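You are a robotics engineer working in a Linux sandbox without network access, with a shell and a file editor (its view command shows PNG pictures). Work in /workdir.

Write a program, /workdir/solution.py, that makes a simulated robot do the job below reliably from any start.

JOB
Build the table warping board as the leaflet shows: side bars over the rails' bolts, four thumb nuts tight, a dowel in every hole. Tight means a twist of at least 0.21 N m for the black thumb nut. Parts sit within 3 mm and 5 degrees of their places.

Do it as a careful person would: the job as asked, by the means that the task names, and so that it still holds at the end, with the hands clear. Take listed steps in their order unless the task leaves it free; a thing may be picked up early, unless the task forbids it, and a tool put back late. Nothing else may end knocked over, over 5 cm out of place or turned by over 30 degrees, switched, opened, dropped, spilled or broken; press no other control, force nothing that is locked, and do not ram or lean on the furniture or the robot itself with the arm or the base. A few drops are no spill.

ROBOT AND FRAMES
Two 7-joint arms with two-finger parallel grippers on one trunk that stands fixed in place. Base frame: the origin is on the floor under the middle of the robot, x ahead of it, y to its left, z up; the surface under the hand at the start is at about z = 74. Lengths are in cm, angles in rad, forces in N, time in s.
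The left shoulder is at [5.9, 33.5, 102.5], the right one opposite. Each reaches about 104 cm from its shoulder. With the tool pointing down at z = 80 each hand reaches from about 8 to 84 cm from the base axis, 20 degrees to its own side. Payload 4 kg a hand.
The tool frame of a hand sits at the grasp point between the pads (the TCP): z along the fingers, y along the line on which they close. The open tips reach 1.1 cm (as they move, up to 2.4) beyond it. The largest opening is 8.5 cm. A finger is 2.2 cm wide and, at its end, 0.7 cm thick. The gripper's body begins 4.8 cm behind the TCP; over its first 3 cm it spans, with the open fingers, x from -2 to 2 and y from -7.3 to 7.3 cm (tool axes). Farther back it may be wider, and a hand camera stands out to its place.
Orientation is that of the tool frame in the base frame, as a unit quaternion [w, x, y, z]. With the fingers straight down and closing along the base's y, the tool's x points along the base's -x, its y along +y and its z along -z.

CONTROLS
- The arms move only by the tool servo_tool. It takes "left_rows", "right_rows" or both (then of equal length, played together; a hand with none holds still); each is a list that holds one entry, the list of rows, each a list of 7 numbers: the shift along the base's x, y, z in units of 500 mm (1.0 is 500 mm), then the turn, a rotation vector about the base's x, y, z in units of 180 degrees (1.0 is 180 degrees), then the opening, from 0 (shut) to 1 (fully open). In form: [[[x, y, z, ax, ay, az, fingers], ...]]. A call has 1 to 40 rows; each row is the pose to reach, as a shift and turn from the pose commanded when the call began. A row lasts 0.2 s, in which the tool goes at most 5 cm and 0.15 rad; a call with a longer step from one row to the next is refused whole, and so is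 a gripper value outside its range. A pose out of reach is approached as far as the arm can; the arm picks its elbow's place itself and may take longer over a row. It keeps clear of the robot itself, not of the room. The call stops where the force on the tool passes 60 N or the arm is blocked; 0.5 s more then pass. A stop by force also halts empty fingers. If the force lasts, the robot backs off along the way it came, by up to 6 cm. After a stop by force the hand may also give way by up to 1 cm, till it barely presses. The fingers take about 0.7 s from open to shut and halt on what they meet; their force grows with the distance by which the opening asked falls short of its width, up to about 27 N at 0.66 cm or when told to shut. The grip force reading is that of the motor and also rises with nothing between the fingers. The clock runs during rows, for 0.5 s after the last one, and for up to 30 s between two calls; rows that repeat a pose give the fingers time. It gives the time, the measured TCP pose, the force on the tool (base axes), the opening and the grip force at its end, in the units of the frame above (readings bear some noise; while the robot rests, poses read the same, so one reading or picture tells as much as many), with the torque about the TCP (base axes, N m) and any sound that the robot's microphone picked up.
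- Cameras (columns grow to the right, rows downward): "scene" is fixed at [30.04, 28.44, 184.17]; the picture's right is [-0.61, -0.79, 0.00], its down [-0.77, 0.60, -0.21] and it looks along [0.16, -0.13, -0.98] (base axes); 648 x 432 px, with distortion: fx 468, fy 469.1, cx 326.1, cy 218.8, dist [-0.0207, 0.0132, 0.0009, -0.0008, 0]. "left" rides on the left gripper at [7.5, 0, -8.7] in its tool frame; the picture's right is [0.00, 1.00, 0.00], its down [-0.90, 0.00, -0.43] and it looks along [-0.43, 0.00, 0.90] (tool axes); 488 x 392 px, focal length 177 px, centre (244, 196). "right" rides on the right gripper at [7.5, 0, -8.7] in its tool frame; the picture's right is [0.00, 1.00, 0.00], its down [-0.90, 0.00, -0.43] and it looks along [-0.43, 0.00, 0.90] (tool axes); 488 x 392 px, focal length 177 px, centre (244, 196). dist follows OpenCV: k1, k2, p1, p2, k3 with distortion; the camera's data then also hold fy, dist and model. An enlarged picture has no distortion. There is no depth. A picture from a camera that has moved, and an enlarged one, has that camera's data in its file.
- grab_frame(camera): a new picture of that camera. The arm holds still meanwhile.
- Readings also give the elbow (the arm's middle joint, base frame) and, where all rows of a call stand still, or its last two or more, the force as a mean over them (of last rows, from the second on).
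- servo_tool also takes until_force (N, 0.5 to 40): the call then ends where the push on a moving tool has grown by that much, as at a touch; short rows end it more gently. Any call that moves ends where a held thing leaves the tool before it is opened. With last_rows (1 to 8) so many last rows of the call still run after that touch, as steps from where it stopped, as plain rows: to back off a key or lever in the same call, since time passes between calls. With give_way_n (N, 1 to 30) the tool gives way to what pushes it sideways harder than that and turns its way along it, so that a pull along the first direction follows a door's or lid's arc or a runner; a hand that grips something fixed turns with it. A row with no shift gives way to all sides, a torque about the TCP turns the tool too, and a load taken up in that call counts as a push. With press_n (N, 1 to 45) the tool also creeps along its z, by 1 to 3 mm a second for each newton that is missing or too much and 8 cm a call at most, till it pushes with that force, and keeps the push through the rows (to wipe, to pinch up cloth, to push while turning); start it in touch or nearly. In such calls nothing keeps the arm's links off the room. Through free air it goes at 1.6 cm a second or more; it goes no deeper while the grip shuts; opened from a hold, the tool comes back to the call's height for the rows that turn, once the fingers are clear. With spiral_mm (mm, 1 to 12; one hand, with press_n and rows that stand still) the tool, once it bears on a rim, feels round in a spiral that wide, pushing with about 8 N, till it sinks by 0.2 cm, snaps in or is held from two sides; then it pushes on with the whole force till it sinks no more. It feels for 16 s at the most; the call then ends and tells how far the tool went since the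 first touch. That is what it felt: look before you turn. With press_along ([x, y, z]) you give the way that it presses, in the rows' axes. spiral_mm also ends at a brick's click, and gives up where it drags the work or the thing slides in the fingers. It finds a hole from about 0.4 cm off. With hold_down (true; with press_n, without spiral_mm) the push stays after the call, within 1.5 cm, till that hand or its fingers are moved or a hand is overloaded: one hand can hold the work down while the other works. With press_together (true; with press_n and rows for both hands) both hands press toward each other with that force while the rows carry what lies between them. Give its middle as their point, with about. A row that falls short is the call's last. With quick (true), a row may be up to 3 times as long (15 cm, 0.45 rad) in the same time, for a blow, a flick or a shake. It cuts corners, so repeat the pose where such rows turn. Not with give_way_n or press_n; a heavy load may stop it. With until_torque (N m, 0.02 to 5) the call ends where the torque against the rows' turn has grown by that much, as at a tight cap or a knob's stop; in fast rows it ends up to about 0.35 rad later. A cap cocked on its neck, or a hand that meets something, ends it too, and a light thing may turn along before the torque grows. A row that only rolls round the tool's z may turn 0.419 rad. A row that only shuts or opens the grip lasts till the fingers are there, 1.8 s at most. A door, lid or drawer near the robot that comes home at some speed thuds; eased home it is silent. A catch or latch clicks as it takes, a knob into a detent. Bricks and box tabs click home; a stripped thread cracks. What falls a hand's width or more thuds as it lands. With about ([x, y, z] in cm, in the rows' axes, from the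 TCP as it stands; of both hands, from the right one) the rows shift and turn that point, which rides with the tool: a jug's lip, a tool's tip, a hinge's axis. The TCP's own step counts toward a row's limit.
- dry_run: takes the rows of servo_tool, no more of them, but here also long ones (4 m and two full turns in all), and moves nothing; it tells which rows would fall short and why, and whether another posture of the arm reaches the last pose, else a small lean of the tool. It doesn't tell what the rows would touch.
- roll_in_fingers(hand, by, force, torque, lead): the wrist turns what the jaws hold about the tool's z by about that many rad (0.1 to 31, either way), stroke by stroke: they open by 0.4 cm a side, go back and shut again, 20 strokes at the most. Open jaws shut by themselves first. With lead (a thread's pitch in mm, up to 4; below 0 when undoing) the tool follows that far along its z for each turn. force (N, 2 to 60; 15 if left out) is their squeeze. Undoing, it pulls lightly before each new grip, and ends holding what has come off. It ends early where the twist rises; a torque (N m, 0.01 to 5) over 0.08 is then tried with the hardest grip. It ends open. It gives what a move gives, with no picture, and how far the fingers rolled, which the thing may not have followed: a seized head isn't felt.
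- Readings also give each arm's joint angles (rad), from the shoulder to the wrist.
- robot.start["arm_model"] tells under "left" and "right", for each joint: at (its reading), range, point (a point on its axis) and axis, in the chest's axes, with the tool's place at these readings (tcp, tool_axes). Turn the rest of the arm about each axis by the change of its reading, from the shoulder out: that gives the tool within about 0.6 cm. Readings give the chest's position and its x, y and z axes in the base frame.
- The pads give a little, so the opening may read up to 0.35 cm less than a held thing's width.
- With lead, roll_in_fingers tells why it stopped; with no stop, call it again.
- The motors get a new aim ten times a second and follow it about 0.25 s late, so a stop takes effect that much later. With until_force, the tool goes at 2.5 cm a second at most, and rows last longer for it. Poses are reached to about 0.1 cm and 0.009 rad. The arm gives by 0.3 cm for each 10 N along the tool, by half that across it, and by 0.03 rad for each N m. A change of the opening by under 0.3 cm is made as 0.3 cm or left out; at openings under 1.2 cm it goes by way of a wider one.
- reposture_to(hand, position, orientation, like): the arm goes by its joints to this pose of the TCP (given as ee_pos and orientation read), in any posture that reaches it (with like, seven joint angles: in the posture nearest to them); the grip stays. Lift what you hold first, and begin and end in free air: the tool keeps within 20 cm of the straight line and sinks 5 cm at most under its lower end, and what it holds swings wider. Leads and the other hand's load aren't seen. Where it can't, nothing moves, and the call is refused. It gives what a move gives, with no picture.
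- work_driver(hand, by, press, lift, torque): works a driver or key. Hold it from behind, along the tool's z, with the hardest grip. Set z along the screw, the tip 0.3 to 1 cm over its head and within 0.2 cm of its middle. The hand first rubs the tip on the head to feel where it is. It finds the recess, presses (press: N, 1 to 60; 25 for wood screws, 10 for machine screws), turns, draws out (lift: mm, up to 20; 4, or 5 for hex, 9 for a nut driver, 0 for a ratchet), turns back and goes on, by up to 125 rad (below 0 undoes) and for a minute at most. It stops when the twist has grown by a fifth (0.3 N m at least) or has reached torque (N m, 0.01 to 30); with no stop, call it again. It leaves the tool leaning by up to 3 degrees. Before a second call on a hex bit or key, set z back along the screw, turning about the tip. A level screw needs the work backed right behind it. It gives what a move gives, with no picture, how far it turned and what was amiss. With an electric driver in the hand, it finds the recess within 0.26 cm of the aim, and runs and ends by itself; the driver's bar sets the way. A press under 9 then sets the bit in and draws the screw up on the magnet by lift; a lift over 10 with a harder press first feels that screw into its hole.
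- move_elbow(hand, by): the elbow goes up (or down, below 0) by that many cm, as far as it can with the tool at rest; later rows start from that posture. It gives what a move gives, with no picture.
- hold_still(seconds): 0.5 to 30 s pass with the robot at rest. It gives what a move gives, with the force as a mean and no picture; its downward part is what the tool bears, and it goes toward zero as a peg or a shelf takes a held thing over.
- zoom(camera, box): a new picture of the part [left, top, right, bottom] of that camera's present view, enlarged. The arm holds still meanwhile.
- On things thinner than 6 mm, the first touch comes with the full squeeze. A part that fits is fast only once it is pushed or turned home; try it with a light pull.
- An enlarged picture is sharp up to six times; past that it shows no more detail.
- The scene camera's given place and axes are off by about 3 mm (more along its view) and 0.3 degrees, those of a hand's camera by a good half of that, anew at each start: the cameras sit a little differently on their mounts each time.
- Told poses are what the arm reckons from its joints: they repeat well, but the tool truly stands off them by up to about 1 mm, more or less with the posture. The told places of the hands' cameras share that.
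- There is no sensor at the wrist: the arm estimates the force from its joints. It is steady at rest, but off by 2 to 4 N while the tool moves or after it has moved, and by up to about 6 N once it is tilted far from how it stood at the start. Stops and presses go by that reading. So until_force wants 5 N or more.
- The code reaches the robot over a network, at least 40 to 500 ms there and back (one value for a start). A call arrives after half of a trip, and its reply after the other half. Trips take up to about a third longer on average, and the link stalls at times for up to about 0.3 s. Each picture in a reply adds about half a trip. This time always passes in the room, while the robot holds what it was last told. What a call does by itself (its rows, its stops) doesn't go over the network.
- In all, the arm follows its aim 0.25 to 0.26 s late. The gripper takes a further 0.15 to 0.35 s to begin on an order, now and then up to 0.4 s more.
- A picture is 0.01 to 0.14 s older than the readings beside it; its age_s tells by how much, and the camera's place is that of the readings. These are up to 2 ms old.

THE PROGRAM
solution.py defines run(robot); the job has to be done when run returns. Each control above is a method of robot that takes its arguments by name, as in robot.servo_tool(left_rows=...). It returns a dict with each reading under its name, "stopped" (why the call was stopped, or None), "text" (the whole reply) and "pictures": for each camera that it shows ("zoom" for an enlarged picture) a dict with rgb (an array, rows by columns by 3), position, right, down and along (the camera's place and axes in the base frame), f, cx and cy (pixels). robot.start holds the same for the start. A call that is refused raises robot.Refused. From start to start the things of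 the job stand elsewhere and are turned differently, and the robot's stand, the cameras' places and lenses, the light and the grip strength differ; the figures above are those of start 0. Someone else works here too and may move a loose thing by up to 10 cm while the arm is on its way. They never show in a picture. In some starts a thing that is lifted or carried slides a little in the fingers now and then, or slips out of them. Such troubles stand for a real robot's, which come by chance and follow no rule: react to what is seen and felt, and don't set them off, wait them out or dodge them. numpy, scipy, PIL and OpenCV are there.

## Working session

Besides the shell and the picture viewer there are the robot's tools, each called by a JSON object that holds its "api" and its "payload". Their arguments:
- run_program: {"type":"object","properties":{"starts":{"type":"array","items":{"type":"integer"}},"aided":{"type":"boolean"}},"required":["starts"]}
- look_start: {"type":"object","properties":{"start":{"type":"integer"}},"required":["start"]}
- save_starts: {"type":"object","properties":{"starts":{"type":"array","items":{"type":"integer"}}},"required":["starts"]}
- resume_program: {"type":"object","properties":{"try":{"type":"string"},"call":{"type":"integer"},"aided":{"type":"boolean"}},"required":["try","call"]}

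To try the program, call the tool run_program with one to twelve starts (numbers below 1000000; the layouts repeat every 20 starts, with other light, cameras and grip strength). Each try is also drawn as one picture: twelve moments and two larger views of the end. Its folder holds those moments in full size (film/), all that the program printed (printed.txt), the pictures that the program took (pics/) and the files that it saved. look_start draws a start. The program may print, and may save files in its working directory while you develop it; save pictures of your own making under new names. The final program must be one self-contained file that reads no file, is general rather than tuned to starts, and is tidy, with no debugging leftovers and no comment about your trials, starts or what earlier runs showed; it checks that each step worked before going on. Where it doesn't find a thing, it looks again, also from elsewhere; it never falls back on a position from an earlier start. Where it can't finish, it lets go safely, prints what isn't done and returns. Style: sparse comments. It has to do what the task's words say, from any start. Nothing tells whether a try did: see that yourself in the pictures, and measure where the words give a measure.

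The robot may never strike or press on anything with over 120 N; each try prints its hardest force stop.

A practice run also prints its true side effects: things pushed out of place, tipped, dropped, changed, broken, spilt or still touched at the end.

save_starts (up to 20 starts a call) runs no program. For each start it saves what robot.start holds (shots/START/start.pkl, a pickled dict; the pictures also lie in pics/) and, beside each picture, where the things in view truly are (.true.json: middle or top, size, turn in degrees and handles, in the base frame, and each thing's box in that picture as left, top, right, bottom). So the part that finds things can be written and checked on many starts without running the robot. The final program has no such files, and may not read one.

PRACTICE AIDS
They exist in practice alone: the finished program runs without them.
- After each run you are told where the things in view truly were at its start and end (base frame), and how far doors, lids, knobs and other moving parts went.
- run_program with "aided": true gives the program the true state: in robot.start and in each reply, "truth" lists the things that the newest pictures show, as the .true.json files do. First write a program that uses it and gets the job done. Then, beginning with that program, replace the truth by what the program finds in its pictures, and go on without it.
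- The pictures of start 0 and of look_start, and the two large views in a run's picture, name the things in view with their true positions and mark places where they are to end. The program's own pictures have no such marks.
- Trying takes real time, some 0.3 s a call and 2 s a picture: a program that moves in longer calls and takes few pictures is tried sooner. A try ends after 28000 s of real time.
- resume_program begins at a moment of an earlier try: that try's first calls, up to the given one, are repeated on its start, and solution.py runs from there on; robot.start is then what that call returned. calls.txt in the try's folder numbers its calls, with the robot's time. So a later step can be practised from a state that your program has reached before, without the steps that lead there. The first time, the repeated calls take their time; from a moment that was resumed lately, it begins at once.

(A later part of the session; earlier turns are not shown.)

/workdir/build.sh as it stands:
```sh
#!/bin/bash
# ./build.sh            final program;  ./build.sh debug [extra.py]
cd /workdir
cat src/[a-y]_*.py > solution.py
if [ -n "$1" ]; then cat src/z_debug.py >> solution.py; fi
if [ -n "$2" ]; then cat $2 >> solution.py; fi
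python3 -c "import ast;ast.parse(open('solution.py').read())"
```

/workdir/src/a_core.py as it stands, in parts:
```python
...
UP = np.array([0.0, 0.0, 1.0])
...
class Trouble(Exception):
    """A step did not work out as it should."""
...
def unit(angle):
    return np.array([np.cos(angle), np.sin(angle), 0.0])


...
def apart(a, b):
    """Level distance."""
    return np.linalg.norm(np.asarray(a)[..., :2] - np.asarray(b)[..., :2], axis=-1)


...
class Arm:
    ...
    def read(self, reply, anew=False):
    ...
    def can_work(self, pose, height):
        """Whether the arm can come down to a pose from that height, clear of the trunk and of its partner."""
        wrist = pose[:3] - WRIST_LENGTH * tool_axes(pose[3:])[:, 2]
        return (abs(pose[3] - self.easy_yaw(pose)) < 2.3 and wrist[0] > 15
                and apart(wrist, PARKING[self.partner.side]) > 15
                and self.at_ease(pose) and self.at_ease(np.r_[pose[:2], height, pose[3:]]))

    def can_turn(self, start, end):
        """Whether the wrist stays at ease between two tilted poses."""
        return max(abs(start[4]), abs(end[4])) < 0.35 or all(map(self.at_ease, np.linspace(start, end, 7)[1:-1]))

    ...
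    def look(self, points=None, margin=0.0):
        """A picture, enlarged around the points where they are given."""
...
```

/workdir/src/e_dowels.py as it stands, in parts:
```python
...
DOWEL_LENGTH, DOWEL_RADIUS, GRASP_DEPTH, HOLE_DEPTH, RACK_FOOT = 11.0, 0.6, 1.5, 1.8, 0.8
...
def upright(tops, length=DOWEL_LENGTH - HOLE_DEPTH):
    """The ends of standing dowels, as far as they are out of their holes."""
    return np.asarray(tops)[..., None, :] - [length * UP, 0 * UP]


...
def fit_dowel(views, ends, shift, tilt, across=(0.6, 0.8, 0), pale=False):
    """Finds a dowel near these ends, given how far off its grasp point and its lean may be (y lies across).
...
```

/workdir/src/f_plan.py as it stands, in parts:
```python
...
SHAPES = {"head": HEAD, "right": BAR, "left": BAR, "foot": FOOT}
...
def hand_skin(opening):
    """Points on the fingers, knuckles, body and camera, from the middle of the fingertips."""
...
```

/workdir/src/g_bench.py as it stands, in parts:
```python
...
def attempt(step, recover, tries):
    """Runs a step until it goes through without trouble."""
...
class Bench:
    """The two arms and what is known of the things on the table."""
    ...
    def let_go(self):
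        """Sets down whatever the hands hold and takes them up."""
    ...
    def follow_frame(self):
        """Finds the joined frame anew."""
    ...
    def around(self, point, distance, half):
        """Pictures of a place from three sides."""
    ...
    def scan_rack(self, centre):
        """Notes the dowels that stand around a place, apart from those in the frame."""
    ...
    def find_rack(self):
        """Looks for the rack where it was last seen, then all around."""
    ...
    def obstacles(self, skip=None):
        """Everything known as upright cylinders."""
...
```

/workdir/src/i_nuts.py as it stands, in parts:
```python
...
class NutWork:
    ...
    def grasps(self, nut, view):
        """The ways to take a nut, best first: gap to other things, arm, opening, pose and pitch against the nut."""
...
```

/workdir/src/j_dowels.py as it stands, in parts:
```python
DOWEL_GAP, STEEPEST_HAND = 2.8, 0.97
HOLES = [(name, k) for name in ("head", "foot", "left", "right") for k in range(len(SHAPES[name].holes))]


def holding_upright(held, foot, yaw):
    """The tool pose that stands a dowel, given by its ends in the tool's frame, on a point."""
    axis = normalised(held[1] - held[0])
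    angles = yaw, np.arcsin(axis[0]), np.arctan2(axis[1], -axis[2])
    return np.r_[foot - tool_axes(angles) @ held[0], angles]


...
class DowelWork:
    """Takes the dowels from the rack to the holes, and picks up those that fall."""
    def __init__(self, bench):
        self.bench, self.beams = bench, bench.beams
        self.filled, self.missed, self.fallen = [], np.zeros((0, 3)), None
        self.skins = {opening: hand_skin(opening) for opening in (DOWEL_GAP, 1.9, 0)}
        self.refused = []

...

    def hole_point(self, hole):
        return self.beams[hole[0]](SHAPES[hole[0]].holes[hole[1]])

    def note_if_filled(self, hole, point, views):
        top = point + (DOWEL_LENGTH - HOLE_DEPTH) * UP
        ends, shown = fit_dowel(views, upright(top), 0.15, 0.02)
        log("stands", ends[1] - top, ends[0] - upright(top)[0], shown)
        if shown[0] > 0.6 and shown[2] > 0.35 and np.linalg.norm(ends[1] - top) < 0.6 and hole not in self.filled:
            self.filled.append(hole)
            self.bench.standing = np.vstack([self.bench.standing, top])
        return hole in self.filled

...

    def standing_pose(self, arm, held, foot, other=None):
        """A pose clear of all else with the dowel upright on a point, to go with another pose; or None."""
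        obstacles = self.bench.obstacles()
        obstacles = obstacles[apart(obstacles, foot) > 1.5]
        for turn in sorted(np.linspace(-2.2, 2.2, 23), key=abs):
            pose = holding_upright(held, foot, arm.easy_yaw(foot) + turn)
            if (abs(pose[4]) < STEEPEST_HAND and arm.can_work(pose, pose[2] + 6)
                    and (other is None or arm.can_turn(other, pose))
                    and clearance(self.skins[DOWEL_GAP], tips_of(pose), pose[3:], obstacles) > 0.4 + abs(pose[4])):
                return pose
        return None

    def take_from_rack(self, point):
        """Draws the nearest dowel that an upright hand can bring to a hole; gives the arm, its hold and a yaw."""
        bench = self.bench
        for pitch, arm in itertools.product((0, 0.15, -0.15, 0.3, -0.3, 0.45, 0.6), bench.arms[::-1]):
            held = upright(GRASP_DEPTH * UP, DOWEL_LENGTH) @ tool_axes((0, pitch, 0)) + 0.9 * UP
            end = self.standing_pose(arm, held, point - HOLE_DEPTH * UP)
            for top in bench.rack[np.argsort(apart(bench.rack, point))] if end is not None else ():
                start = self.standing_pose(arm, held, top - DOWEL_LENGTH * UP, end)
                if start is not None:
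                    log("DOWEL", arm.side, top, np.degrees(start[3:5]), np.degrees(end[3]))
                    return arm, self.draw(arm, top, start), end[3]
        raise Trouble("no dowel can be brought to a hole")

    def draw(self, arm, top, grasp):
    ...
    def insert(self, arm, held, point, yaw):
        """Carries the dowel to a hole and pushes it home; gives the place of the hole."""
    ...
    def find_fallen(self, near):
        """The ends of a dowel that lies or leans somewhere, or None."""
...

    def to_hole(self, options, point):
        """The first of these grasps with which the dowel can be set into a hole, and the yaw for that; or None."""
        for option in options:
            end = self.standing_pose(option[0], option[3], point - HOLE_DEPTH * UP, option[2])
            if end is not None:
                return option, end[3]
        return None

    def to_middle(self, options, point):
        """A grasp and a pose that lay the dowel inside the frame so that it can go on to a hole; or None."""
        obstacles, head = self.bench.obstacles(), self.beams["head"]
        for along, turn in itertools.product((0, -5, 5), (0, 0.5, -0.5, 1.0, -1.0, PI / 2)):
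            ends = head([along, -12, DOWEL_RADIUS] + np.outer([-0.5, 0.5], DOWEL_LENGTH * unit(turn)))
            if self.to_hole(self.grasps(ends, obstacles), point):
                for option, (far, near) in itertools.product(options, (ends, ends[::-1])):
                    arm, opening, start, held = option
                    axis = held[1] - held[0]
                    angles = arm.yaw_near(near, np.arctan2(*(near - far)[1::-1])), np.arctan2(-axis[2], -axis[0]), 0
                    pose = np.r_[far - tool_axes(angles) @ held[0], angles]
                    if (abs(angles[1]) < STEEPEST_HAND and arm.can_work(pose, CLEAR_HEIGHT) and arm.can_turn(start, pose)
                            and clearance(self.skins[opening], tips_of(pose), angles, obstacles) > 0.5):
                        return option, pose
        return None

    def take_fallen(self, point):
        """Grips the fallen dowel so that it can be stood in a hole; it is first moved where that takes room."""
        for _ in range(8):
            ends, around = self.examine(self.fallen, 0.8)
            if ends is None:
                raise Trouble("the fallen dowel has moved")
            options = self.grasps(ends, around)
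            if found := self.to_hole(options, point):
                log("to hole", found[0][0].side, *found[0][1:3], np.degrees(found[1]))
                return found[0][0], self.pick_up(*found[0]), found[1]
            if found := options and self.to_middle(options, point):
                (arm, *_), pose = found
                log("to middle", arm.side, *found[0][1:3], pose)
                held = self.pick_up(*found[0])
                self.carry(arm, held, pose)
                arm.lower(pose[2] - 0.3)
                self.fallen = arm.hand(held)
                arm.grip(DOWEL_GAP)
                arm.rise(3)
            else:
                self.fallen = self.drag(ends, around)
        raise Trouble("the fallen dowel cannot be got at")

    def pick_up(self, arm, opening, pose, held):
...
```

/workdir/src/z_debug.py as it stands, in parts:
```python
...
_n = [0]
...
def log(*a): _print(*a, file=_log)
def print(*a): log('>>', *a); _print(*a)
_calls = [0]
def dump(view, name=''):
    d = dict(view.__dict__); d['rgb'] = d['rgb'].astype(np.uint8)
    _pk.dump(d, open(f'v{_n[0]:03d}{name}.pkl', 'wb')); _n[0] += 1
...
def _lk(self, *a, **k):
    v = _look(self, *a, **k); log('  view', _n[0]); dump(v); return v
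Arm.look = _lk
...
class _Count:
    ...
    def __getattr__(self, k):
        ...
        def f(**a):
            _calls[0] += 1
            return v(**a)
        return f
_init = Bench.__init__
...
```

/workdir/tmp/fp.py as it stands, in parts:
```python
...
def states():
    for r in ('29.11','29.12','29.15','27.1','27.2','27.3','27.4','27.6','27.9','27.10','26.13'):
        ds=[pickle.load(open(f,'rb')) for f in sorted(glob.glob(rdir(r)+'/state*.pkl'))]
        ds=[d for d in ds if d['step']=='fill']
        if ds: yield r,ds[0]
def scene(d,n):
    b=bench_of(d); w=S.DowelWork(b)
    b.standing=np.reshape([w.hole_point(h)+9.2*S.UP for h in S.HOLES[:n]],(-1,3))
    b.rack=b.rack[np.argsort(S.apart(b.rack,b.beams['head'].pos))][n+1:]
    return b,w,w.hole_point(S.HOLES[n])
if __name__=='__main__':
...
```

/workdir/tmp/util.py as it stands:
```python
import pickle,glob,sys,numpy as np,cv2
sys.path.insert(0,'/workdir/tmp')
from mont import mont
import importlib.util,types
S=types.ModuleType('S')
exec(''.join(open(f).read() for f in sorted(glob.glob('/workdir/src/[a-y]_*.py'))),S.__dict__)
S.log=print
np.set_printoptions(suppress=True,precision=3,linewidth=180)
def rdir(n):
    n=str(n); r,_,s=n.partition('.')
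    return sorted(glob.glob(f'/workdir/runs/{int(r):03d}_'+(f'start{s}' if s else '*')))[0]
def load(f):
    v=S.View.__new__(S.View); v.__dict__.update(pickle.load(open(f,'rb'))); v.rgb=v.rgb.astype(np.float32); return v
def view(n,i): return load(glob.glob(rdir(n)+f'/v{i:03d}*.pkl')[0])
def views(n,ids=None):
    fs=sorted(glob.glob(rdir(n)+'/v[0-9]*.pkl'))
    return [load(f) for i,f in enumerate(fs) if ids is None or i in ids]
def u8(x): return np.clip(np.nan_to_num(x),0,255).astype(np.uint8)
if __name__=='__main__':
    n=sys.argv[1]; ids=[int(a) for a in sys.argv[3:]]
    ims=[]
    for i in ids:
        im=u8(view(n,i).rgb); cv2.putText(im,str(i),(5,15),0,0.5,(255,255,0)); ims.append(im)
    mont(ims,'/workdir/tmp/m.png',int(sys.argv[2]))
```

```bash
cd /workdir && cat > tmp/fp2.py <<'EOF'
from fp import *
for r,d in states():
    line=''
    for n in range(12):
        b,w,point=scene(d,n); ob=b.obstacles(); head=b.beams['head']; c=0
        for along,turn in S.itertools.product((0,-5,5),(0,0.5,-0.5,1.0,-1.0,S.PI/2)):
            ends=head([along,-12,0.6]+np.outer([-0.5,0.5],11*S.unit(turn)))
            c+=bool(w.to_hole(w.grasps(ends,ob),point))
        line+=f'{c:2d}({point[0]:.0f},{point[1]:.0f}) '
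    print(r,line,flush=True)
EOF
cd tmp && time python3 fp2.py
```

```text
29.11  6(55,29)  8(55,24)  8(55,19)  8(31,11)  3(49,35)  4(45,35)  5(41,35)  4(36,35)  7(36,3)  8(40,3)  8(45,3)  6(49,3) 
29.12 11(55,22) 11(55,17) 11(55,12) 11(31,4) 11(37,28) 11(41,28)  9(46,28)  4(50,28) 11(50,-4) 11(46,-4) 11(41,-4) 10(37,-4) 
29.15  2(54,32)  6(54,27)  8(54,22)  8(30,14)  4(35,38)  3(40,38)  1(44,38)  0(49,38)  7(36,6)  8(40,6)  8(44,6)  6(49,6) 
27.1  8(49,20)  8(49,15)  8(49,10)  8(26,2)  8(44,26)  6(40,26)  4(35,26)  0(31,26)  8(44,-6)  8(40,-6)  6(35,-6)  6(31,-6) 
27.2  4(55,30)  8(55,25)  8(55,20)  8(31,12)  8(37,36)  5(41,36)  2(46,36)  0(50,36)  7(36,4)  8(41,4)  8(45,4)  6(50,4) 
27.3  9(58,26) 10(58,21) 10(57,16) 10(34,8)  6(52,32)  7(48,32)  8(43,32)  7(39,32) 10(52,-0) 10(48,-0) 10(43,-0) 10(39,-0) 
27.4 11(58,24) 11(57,19) 10(57,14) 10(33,7) 10(39,30)  8(44,30)  8(48,30)  4(52,30) 10(38,-2) 10(43,-2) 10(47,-2) 10(51,-2) 
27.6 10(55,20) 10(55,15) 10(55,10) 10(31,2)  8(50,26)  9(45,26)  8(41,26)  8(37,26) 10(36,-6) 10(41,-6)  9(45,-6)  9(49,-6) 
27.9 11(60,25) 15(60,20) 15(60,15) 15(37,6) 15(42,30) 13(46,31) 10(51,31)  6(55,31) 15(42,-1) 15(46,-1) 13(51,-1) 14(55,-1) 
27.10  8(50,25)  8(50,20)  8(51,15)  9(27,6)  8(31,30)  8(36,30)  6(40,31)  0(44,31)  8(33,-2)  8(37,-1)  9(41,-1)  8(46,-1) 
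26.13  9(50,24)  9(50,19)  9(50,14)  9(27,6)  8(32,30)  7(36,30)  6(41,30)  0(45,30)  9(32,-2)  9(36,-2)  9(41,-2)  9(45,-2) 
real	3m43.294s
user	3m41.289s
sys	0m0.106s
```

```bash
cd /workdir && python3 - <<'EOF'
def rep(a,b):
    global s
    assert s.count(a)==1,(a,s.count(a))
    s=s.replace(a,b)
p='src/j_dowels.py'; s=open(p).read()
rep('''HOLES = [(name, k) for name in ("head", "foot", "left", "right") for k in range(len(SHAPES[name].holes))]
''','''RAIL_HOLES, BAR_HOLES = ([(name, k) for name in names for k in range(len(SHAPES[name].holes))]
                         for names in (("head", "foot"), ("left", "right")))
''')
a=s.index("        self.filled, self.missed"); b=s.index("    def hole_point(self")
s=s[:a]+'''        self.filled, self.hole, self.fallen = [], RAIL_HOLES[0], None
        self.missed, self.tried = np.zeros((0, 3)), []
        self.skins = {opening: hand_skin(opening) for opening in (DOWEL_GAP, 1.9, 0)}

    def fill_all(self):
        self.bench.follow_frame()
        for group in (RAIL_HOLES, BAR_HOLES):
            for _ in group:
                attempt(lambda: self.fill([hole for hole in group if hole not in self.filled]), self.recover, 10)

    def recover(self):
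        """Takes stock of the frame and the rack, and looks for a dowel that is in neither."""
        bench = self.bench
        place = min(bench.arms, key=lambda arm: arm.pos[2]).pos
        bench.let_go()
        bench.follow_frame()
        if self.hole not in self.filled:
            point = self.hole_point(self.hole)
            self.note_if_filled(point, bench.around(point + 4 * UP, 20, 8))
        bench.scan_rack(bench.rack_body.mean(0))
        bench.rack = bench.rack[np.sum(cdist(bench.rack, self.missed) < 0.7, 1) < 2]
        lacking = len(RAIL_HOLES + BAR_HOLES) - len(self.filled) - len(bench.rack)
        self.fallen = self.find_fallen(place) if lacking > 0 else None
        if lacking > 0 and self.fallen is None and not len(bench.rack):
            bench.find_rack()

'''+s[b:]
a=s.index("    def note_if_filled(self"); b=s.index("    def standing_pose(self")
s=s[:a]+'''    def note_if_filled(self, point, views):
        """Whether the pictures show a dowel seated in the present hole."""
        top = point + (DOWEL_LENGTH - HOLE_DEPTH) * UP
        ends, shown = fit_dowel(views, upright(top), 0.15, 0.02)
        log("stands", ends[1] - top, ends[0] - upright(top)[0], shown)
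        if shown[0] > 0.6 and shown[2] > 0.35 and np.linalg.norm(ends[1] - top) < 0.6:
            self.filled.append(self.hole)
            self.bench.standing = np.vstack([self.bench.standing, top])
        return self.hole in self.filled

    def fill(self, holes):
        """Sets a dowel into one of these holes."""
        if holes:
            arm, held, self.hole, yaw = (self.take_from_rack if self.fallen is None else self.take_fallen)(holes)
            self.fallen = None
            point = self.insert(arm, held, self.hole_point(self.hole), yaw)
            if not self.note_if_filled(point, [arm.look([point, point + 9 * UP], 2.0)]):
                raise Trouble("the dowel does not stand in its hole")

'''+s[b:]
rep('''    def take_from_rack(self, point):
        """Draws the nearest dowel that an upright hand can bring to a hole; gives the arm, its hold and a yaw."""
        bench = self.bench
''','''    def take_from_rack(self, holes):
        """Draws the nearest dowel that can be brought to the first hole; gives arm, hold, hole and a yaw for it."""
        bench, point = self.bench, self.hole_point(holes[0])
''')
rep("return arm, self.draw(arm, top, start), end[3]","return arm, self.draw(arm, top, start), holes[0], end[3]")
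a=s.index("    def to_hole(self"); b=s.index("        obstacles, head = self.bench")
s=s[:a]+'''    def to_hole(self, options, holes):
        """The first of these grasps with which the dowel can be set into a hole, that hole and a yaw; or None."""
        for option, hole in itertools.product([option for option in options if option[2][4] > 0.2][:30], holes):
            arm, _, start, held = option
            end = self.standing_pose(arm, held, self.hole_point(hole) - HOLE_DEPTH * UP, start)
            if end is not None:
                return option, hole, end[3]
        return None

    def to_middle(self, options, holes):
        """A grasp and a pose that lay the dowel inside the frame so that it can go on to a hole; or None."""
'''+s[b:]
rep("if self.to_hole(self.grasps(ends, obstacles), point):","if self.to_hole(self.grasps(ends, obstacles), holes):")
rep("def take_fallen(self, point):","def take_fallen(self, holes):")
rep('''            if found := self.to_hole(options, point):
                log("to hole", found[0][0].side, *found[0][1:3], np.degrees(found[1]))
                return found[0][0], self.pick_up(*found[0]), found[1]
            if found := options and self.to_middle(options, point):
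                (arm, *_), pose = found
                log("to middle", arm.side, *found[0][1:3], pose)
                held = self.pick_up(*found[0])
''','''            if found := self.to_hole(options, holes):
                option, hole, yaw = found
                log("to hole", option[0].side, *option[1:3], hole, np.degrees(yaw))
                return option[0], self.pick_up(*option), hole, yaw
            if found := options and self.to_middle(options, holes):
                option, pose = found
                log("to middle", option[0].side, *option[1:3], pose)
                arm, held = option[0], self.pick_up(*option)
''')
s=s.replace("self.refused","self.tried")
rep("[option for option in options if option[2][4] > 0.2][:30]","options")
rep('''        obstacles = self.bench.obstacles()
        obstacles = obstacles[apart(obstacles, foot) > 1.5]
        for turn''','''        if abs(holding_upright(held, foot, 0)[4]) > STEEPEST_HAND:
            return None
        obstacles = self.bench.obstacles()
        obstacles = obstacles[apart(obstacles, foot) > 1.5]
        for turn''')
rep('''            if (abs(pose[4]) < STEEPEST_HAND and arm.can_work(pose, pose[2] + 6)
                    and (other is None or arm.can_turn(other, pose))
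''','''            if (arm.can_work(pose, pose[2] + 6) and (other is None or arm.can_turn(other, pose))
''')
open(p,'w').write(s)
p='tmp/fp.py'; s=open(p).read()
s=s.replace("S.HOLES[:n]","(S.RAIL_HOLES+S.BAR_HOLES)[:n]").replace("w.hole_point(S.HOLES[n])","(S.RAIL_HOLES[n:] if n<4 else S.BAR_HOLES[n-4:])")
open(p,'w').write(s)
EOF
cd tmp && time python3 fp.py 1 14
```

```text
   29.11 3 D 0 [[20.5, -13.8], [18.9, -2.9]] 0.1
29.11 [55. 19. 74.] H0 H0 M0 H0 D0 H0 H0 M0 H0 H0 M0 M0 M0 M0 
29.12 [55. 12. 74.] H0 M0 M0 M0 M0 H0 H0 H0 M0 H0 M0 H0 M0 M0 
29.15 [54. 22. 74.] M0 M0 M0 H0 M0 H0 H0 M0 H0 H0 H0 M0 H0 M0 
27.1 [49. 10. 74.] H0 M0 H0 H0 H0 H0 M0 M0 H0 H0 M0 M0 M0 M0 
   27.2 6 D 0 [[19.0, -20.9], [21.8, -10.3]] 0.0
27.2 [55. 20. 74.] M0 M0 D0 M0 M0 M0 H0 H0 M0 M0 H0 M0 M0 H0 
   27.3 5 D 0 [[11.8, -20.8], [11.5, -9.8]] 0.0
27.3 [57. 16. 74.] H0 M0 M0 H0 D0 H0 H0 M0 M0 H0 H0 H0 H0 M0 
   27.4 1 D 0 [[9.4, -3.0], [-1.6, -4.0]] 0.0
27.4 [57. 14. 74.] D0 H0 H0 M0 H0 H0 M0 M0 H0 H0 H0 H0 H0 H0 
   27.6 1 D 0 [[6.0, 4.9], [16.8, 2.7]] 0.0
   27.6 2 D 0 [[-7.9, 3.7], [-18.8, 2.6]] 0.0
   27.6 2 D 0 [[-3.6, -19.3], [7.3, -20.9]] 0.0
27.6 [55. 10. 74.] H0 D0 H0 H0 M0 H0 D0 D0 M0 H0 H0 H0 M0 H0 
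27.9 [60. 15. 74.] M0 M0 H0 H0 H0 H0 H0 H0 M0 M0 H0 M0 H0 M0 
27.10 [51. 15. 74.] M0 H0 H0 M0 M0 H0 M0 H0 H0 H0 H0 M0 M0 M0 
26.13 [50. 14. 74.] M0 H0 M0 M0 H0 M0 M0 M0 M0 H0 H0 M0 M0 H0 
Counter({'H': 77, 'M': 70, 'D': 7})
real	0m21.229s
user	0m21.038s
sys	0m0.087s
```

```bash
cd /workdir && python3 - <<'EOF'
def rep(a,b):
    global s
    assert s.count(a)==1,(a,s.count(a))
    s=s.replace(a,b)
p='src/z_debug.py'; s=open(p).read()
rep("    d = dict(view.__dict__);","    d = dict(view.__dict__, truth=_truth[0]);")
rep("_calls = [0]","_calls = [0]; _truth = [None]")
rep("            return v(**a)\n","            r = v(**a); _truth[0] = r.get('truth')\n            return r\n")
rep("log('  view', _n[0])","log('  view', _n[0], 'call', _calls[0])")
open(p,'w').write(s)
EOF
cat > tmp/t12.py <<'EOF'

# forced dowel drops
_rng = np.random.default_rng()
_fresh = [False]
_draw = DowelWork.draw
def _dr(self, *a):
    held = _draw(self, *a); _fresh[0] = _rng.random() < 0.4; return held
DowelWork.draw = _dr
_carry = Bench.carry
def _drop_carry(self, arm, load, routes, skip=None):
    if not _fresh[0]:
        return _carry(self, arm, load, routes, skip)
    _fresh[0] = False
    f = arm.follow
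    def g(poses, **k):
        if len(poses) < 3: return f(poses, **k)
        n = _rng.integers(1, len(poses) - 1)
        log('FORCED DROP', n, len(poses))
        f(poses[:n], **k); f(poses[n:n + 4], opening=2.2, **k)
        return f(poses[n + 4:] if n + 4 < len(poses) else poses[-1:], opening=0, **k)
    arm.follow = g
    try: _carry(self, arm, load, routes, skip)
    finally: del arm.follow
Bench.carry = _drop_carry
EOF
./build.sh d tmp/t12.py
```

```text
(no output)
```

{"api": "run_program", "payload": {"starts": [16,8,14,17], "aided": true}}

```text
start 16: the program ran to its end; ended at 5259 s after 2656 calls; force stops 0; side effects: none; picture: runs/031_start16/film.png
truly, at the start (base frame, cm): head rail middle [49.3, 16.8, 75.7], turned -88.0 degrees; foot rail middle [38.9, 41.7, 76.3], turned 1.0 degrees; side bar middle [38.7, 48.7, 75.8], turned -89.0 degrees; side bar middle [38.5, 55.7, 75.8], turned -89.0 degrees; birch dowel middle [39.5, -10.7, 80.3], turned -90.0 degrees; birch dowel middle [39.5, -15.2, 80.3], turned -90.0 degrees; birch dowel middle [39.5, -19.7, 80.3], turned -90.0 degrees; birch dowel middle [39.5, -24.2, 80.3], turned -90.0 degrees; birch dowel middle [44.0, -10.7, 80.3], turned -90.0 degrees; birch dowel middle [44.0, -15.2, 80.3], turned -90.0 degrees; birch dowel middle [44.0, -19.7, 80.3], turned -90.0 degrees; birch dowel middle [44.0, -24.2, 80.3], turned -90.0 degrees; birch dowel middle [48.5, -10.7, 80.3], turned -90.0 degrees; birch dowel middle [48.5, -15.2, 80.3], turned -90.0 degrees; birch dowel middle [48.5, -19.7, 80.3], turned -90.0 degrees; birch dowel middle [48.5, -24.2, 80.3], turned -90.0 degrees
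truly, at the end (base frame, cm): head rail middle [49.0, 16.8, 75.7], turned -89.0 degrees; foot rail middle [25.1, 16.2, 75.7], turned -89.0 degrees; side bar middle [37.2, 0.5, 75.2], turned -89.0 degrees; side bar middle [36.8, 32.5, 75.2], turned -89.0 degrees; birch dowel middle [49.0, 16.8, 80.1], turned -75.0 degrees; birch dowel middle [25.1, 8.2, 80.1], turned -56.0 degrees; birch dowel middle [39.4, 0.6, 80.1], turned 147.0 degrees; birch dowel middle [39.0, 32.5, 80.1], turned 78.0 degrees; birch dowel middle [49.0, 21.8, 80.1], turned 155.0 degrees; birch dowel middle [30.3, 32.3, 80.1], turned -35.0 degrees; birch dowel middle [34.6, 32.4, 80.1], turned -37.0 degrees; birch dowel middle [30.6, 0.4, 80.1], turned -103.0 degrees; birch dowel middle [48.9, 26.8, 80.1], turned -53.0 degrees; birch dowel middle [43.9, 0.7, 80.1], turned -28.0 degrees; birch dowel middle [35.0, 0.5, 80.1], turned 35.0 degrees; birch dowel middle [41.9, 39.5, 75.2], turned -124.0 degrees
Not done: the dowels (the fallen dowel cannot be got at).

start 8: the program ran to its end; ended at 2971 s after 1304 calls; force stops 0; side effects: none; picture: runs/031_start8/film.png
truly, at the start (base frame, cm): head rail middle [50.0, 22.9, 75.7], turned -89.0 degrees; foot rail middle [42.5, 50.9, 76.3], turned 3.0 degrees; side bar middle [42.2, 58.0, 75.8], turned -87.0 degrees; side bar middle [41.9, 65.0, 75.8], turned -87.0 degrees; birch dowel middle [40.7, -0.2, 80.3], turned -92.0 degrees; birch dowel middle [40.5, -4.7, 80.3], turned -92.0 degrees; birch dowel middle [40.3, -9.2, 80.3], turned -92.0 degrees; birch dowel middle [40.1, -13.7, 80.3], turned -92.0 degrees; birch dowel middle [45.1, -0.4, 80.3], turned -92.0 degrees; birch dowel middle [45.0, -4.9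, 80.3], turned -92.0 degrees; birch dowel middle [44.8, -9.4, 80.3], turned -92.0 degrees; birch dowel middle [44.6, -13.9, 80.3], turned -92.0 degrees; birch dowel middle [49.6, -0.6, 80.3], turned -92.0 degrees; birch dowel middle [49.5, -5.1, 80.3], turned -92.0 degrees; birch dowel middle [49.3, -9.6, 80.3], turned -92.0 degrees; birch dowel middle [49.1, -14.1, 80.3], turned -92.0 degrees
truly, at the end (base frame, cm): head rail middle [54.2, 25.0, 75.7], turned -91.0 degrees; foot rail middle [30.3, 25.5, 75.7], turned -91.0 degrees; side bar middle [41.9, 9.2, 75.2], turned -91.0 degrees; side bar middle [42.6, 41.2, 75.2], turned -91.0 degrees; birch dowel middle [54.2, 25.0, 80.1], turned -59.0 degrees; birch dowel middle [30.1, 17.5, 80.1], turned -67.0 degrees; birch dowel middle [48.5, 9.1, 80.1], turned 90.0 degrees; birch dowel middle [35.9, 41.3, 80.1], turned -24.0 degrees; birch dowel middle [54.4, 30.0, 80.1], turned -68.0 degrees; birch dowel middle [44.7, 41.1, 80.1], turned -38.0 degrees; birch dowel middle [40.3, 41.3, 80.1], turned -32.0 degrees; birch dowel middle [39.7, 9.2, 80.1], turned -67.0 degrees; birch dowel middle [54.4, 35.0, 80.1], turned -55.0 degrees; birch dowel middle [49.1, 41.1, 80.1], turned -42.0 degrees; birch dowel middle [44.1, 9.2, 80.1], turned 117.0 degrees; birch dowel middle [35.3, 9.3, 80.1], turned -80.0 degrees

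start 14: the program ran to its end; ended at 2295 s after 1113 calls; force stops 0; side effects: none; picture: runs/031_start14/film.png
truly, at the start (base frame, cm): head rail middle [54.8, 25.5, 75.7], turned -87.0 degrees; foot rail middle [44.7, 50.0, 76.3], turned 179.0 degrees; side bar middle [42.6, 58.4, 75.8], turned -87.0 degrees; side bar middle [42.2, 65.4, 75.8], turned -87.0 degrees; birch dowel middle [44.5, -0.8, 80.3], turned -90.0 degrees; birch dowel middle [44.5, -5.3, 80.3], turned -90.0 degrees; birch dowel middle [44.5, -9.8, 80.3], turned -90.0 degrees; birch dowel middle [44.5, -14.3, 80.3], turned -90.0 degrees; birch dowel middle [49.0, -0.8, 80.3], turned -90.0 degrees; birch dowel middle [49.0, -5.3, 80.3], turned -90.0 degrees; birch dowel middle [49.0, -9.8, 80.3], turned -90.0 degrees; birch dowel middle [49.0, -14.3, 80.3], turned -90.0 degrees; birch dowel middle [53.5, -0.8, 80.3], turned -90.0 degrees; birch dowel middle [53.5, -5.3, 80.3], turned -90.0 degrees; birch dowel middle [53.5, -9.8, 80.3], turned -90.0 degrees; birch dowel middle [53.5, -14.3, 80.3], turned -90.0 degrees
truly, at the end (base frame, cm): head rail middle [54.8, 25.6, 75.7], turned -87.0 degrees; foot rail middle [30.9, 24.3, 75.7], turned -87.0 degrees; side bar middle [43.5, 9.0, 75.2], turned -87.0 degrees; side bar middle [42.1, 40.9, 75.2], turned -87.0 degrees; birch dowel middle [55.1, 25.5, 80.1], turned 81.0 degrees; birch dowel middle [31.2, 16.4, 80.1], turned -63.0 degrees; birch dowel middle [39.9, 40.8, 80.1], turned -30.0 degrees; birch dowel middle [45.7, 9.1, 80.1], turned -70.0 degrees; birch dowel middle [52.8, 25.8, 79.4], turned 25.0 degrees; birch dowel middle [35.5, 40.6, 80.1], turned -36.0 degrees; birch dowel middle [41.3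, 8.8, 80.1], turned -59.0 degrees; birch dowel middle [48.7, 41.2, 80.1], turned -31.0 degrees; birch dowel middle [54.4, 35.6, 80.1], turned -52.0 degrees; birch dowel middle [36.9, 8.6, 80.1], turned -3.0 degrees; birch dowel middle [44.3, 41.0, 80.1], turned -37.0 degrees; birch dowel middle [50.1, 9.3, 80.1], turned -123.0 degrees

start 17: the program ran to its end; ended at 2639 s after 1159 calls; force stops 0; side effects: none; picture: runs/031_start17/film.png
truly, at the start (base frame, cm): head rail middle [54.6, 21.9, 75.7], turned -89.0 degrees; foot rail middle [43.0, 46.7, 76.3], turned -2.0 degrees; side bar middle [43.3, 53.7, 75.8], turned -92.0 degrees; side bar middle [43.6, 60.7, 75.8], turned -92.0 degrees; birch dowel middle [45.6, -7.2, 80.3], turned -82.0 degrees; birch dowel middle [46.3, -11.6, 80.3], turned -82.0 degrees; birch dowel middle [46.9, -16.1, 80.3], turned -82.0 degrees; birch dowel middle [47.6, -20.5, 80.3], turned -82.0 degrees; birch dowel middle [50.1, -6.5, 80.3], turned -82.0 degrees; birch dowel middle [50.7, -11.0, 80.3], turned -82.0 degrees; birch dowel middle [51.4, -15.4, 80.3], turned -82.0 degrees; birch dowel middle [52.0, -19.9, 80.3], turned -82.0 degrees; birch dowel middle [54.5, -5.9, 80.3], turned -82.0 degrees; birch dowel middle [55.2, -10.3, 80.3], turned -82.0 degrees; birch dowel middle [55.8, -14.8, 80.3], turned -82.0 degrees; birch dowel middle [56.5, -19.2, 80.3], turned -82.0 degrees
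truly, at the end (base frame, cm): head rail middle [55.8, 21.9, 75.7], turned -92.0 degrees; foot rail middle [31.9, 22.4, 75.7], turned -91.0 degrees; side bar middle [43.5, 6.2, 75.2], turned -91.0 degrees; side bar middle [44.3, 38.2, 75.2], turned -91.0 degrees; birch dowel middle [55.9, 26.9, 80.1], turned -36.0 degrees; birch dowel middle [46.3, -11.6, 80.3], turned -82.0 degrees; birch dowel middle [46.9, -16.1, 80.3], turned -82.0 degrees; birch dowel middle [47.6, -20.5, 80.3], turned -82.0 degrees; birch dowel middle [31.7, 14.4, 80.1], turned 167.0 degrees; birch dowel middle [50.7, -11.0, 80.3], turned -82.0 degrees; birch dowel middle [51.4, -15.4, 80.3], turned -82.0 degrees; birch dowel middle [52.0, -19.9, 80.3], turned -82.0 degrees; birch dowel middle [50.3, 13.5, 76.0], turned -112.0 degrees; birch dowel middle [62.0, 22.0, 75.9], turned 141.0 degrees; birch dowel middle [55.8, -14.8, 80.3], turned -82.0 degrees; birch dowel middle [56.5, -19.2, 80.3], turned -82.0 degrees
Not done: the dowels (the frame is not where it was).
```

```bash
cd /workdir && wc -l src/*.py && ls
```

```text
   383 src/a_core.py
   141 src/a_image.py
   216 src/b_beams.py
    32 src/c_calib.py
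    87 src/d_nuts.py
   124 src/e_dowels.py
   130 src/f_plan.py
   216 src/g_bench.py
   146 src/h_frame.py
   294 src/i_nuts.py
   302 src/j_dowels.py
    17 src/k_run.py
    53 src/z_debug.py
  2141 total
bak
build.sh
lg
lib0.py
pics
runs
shots
solution.py
src
start0
tmp
```

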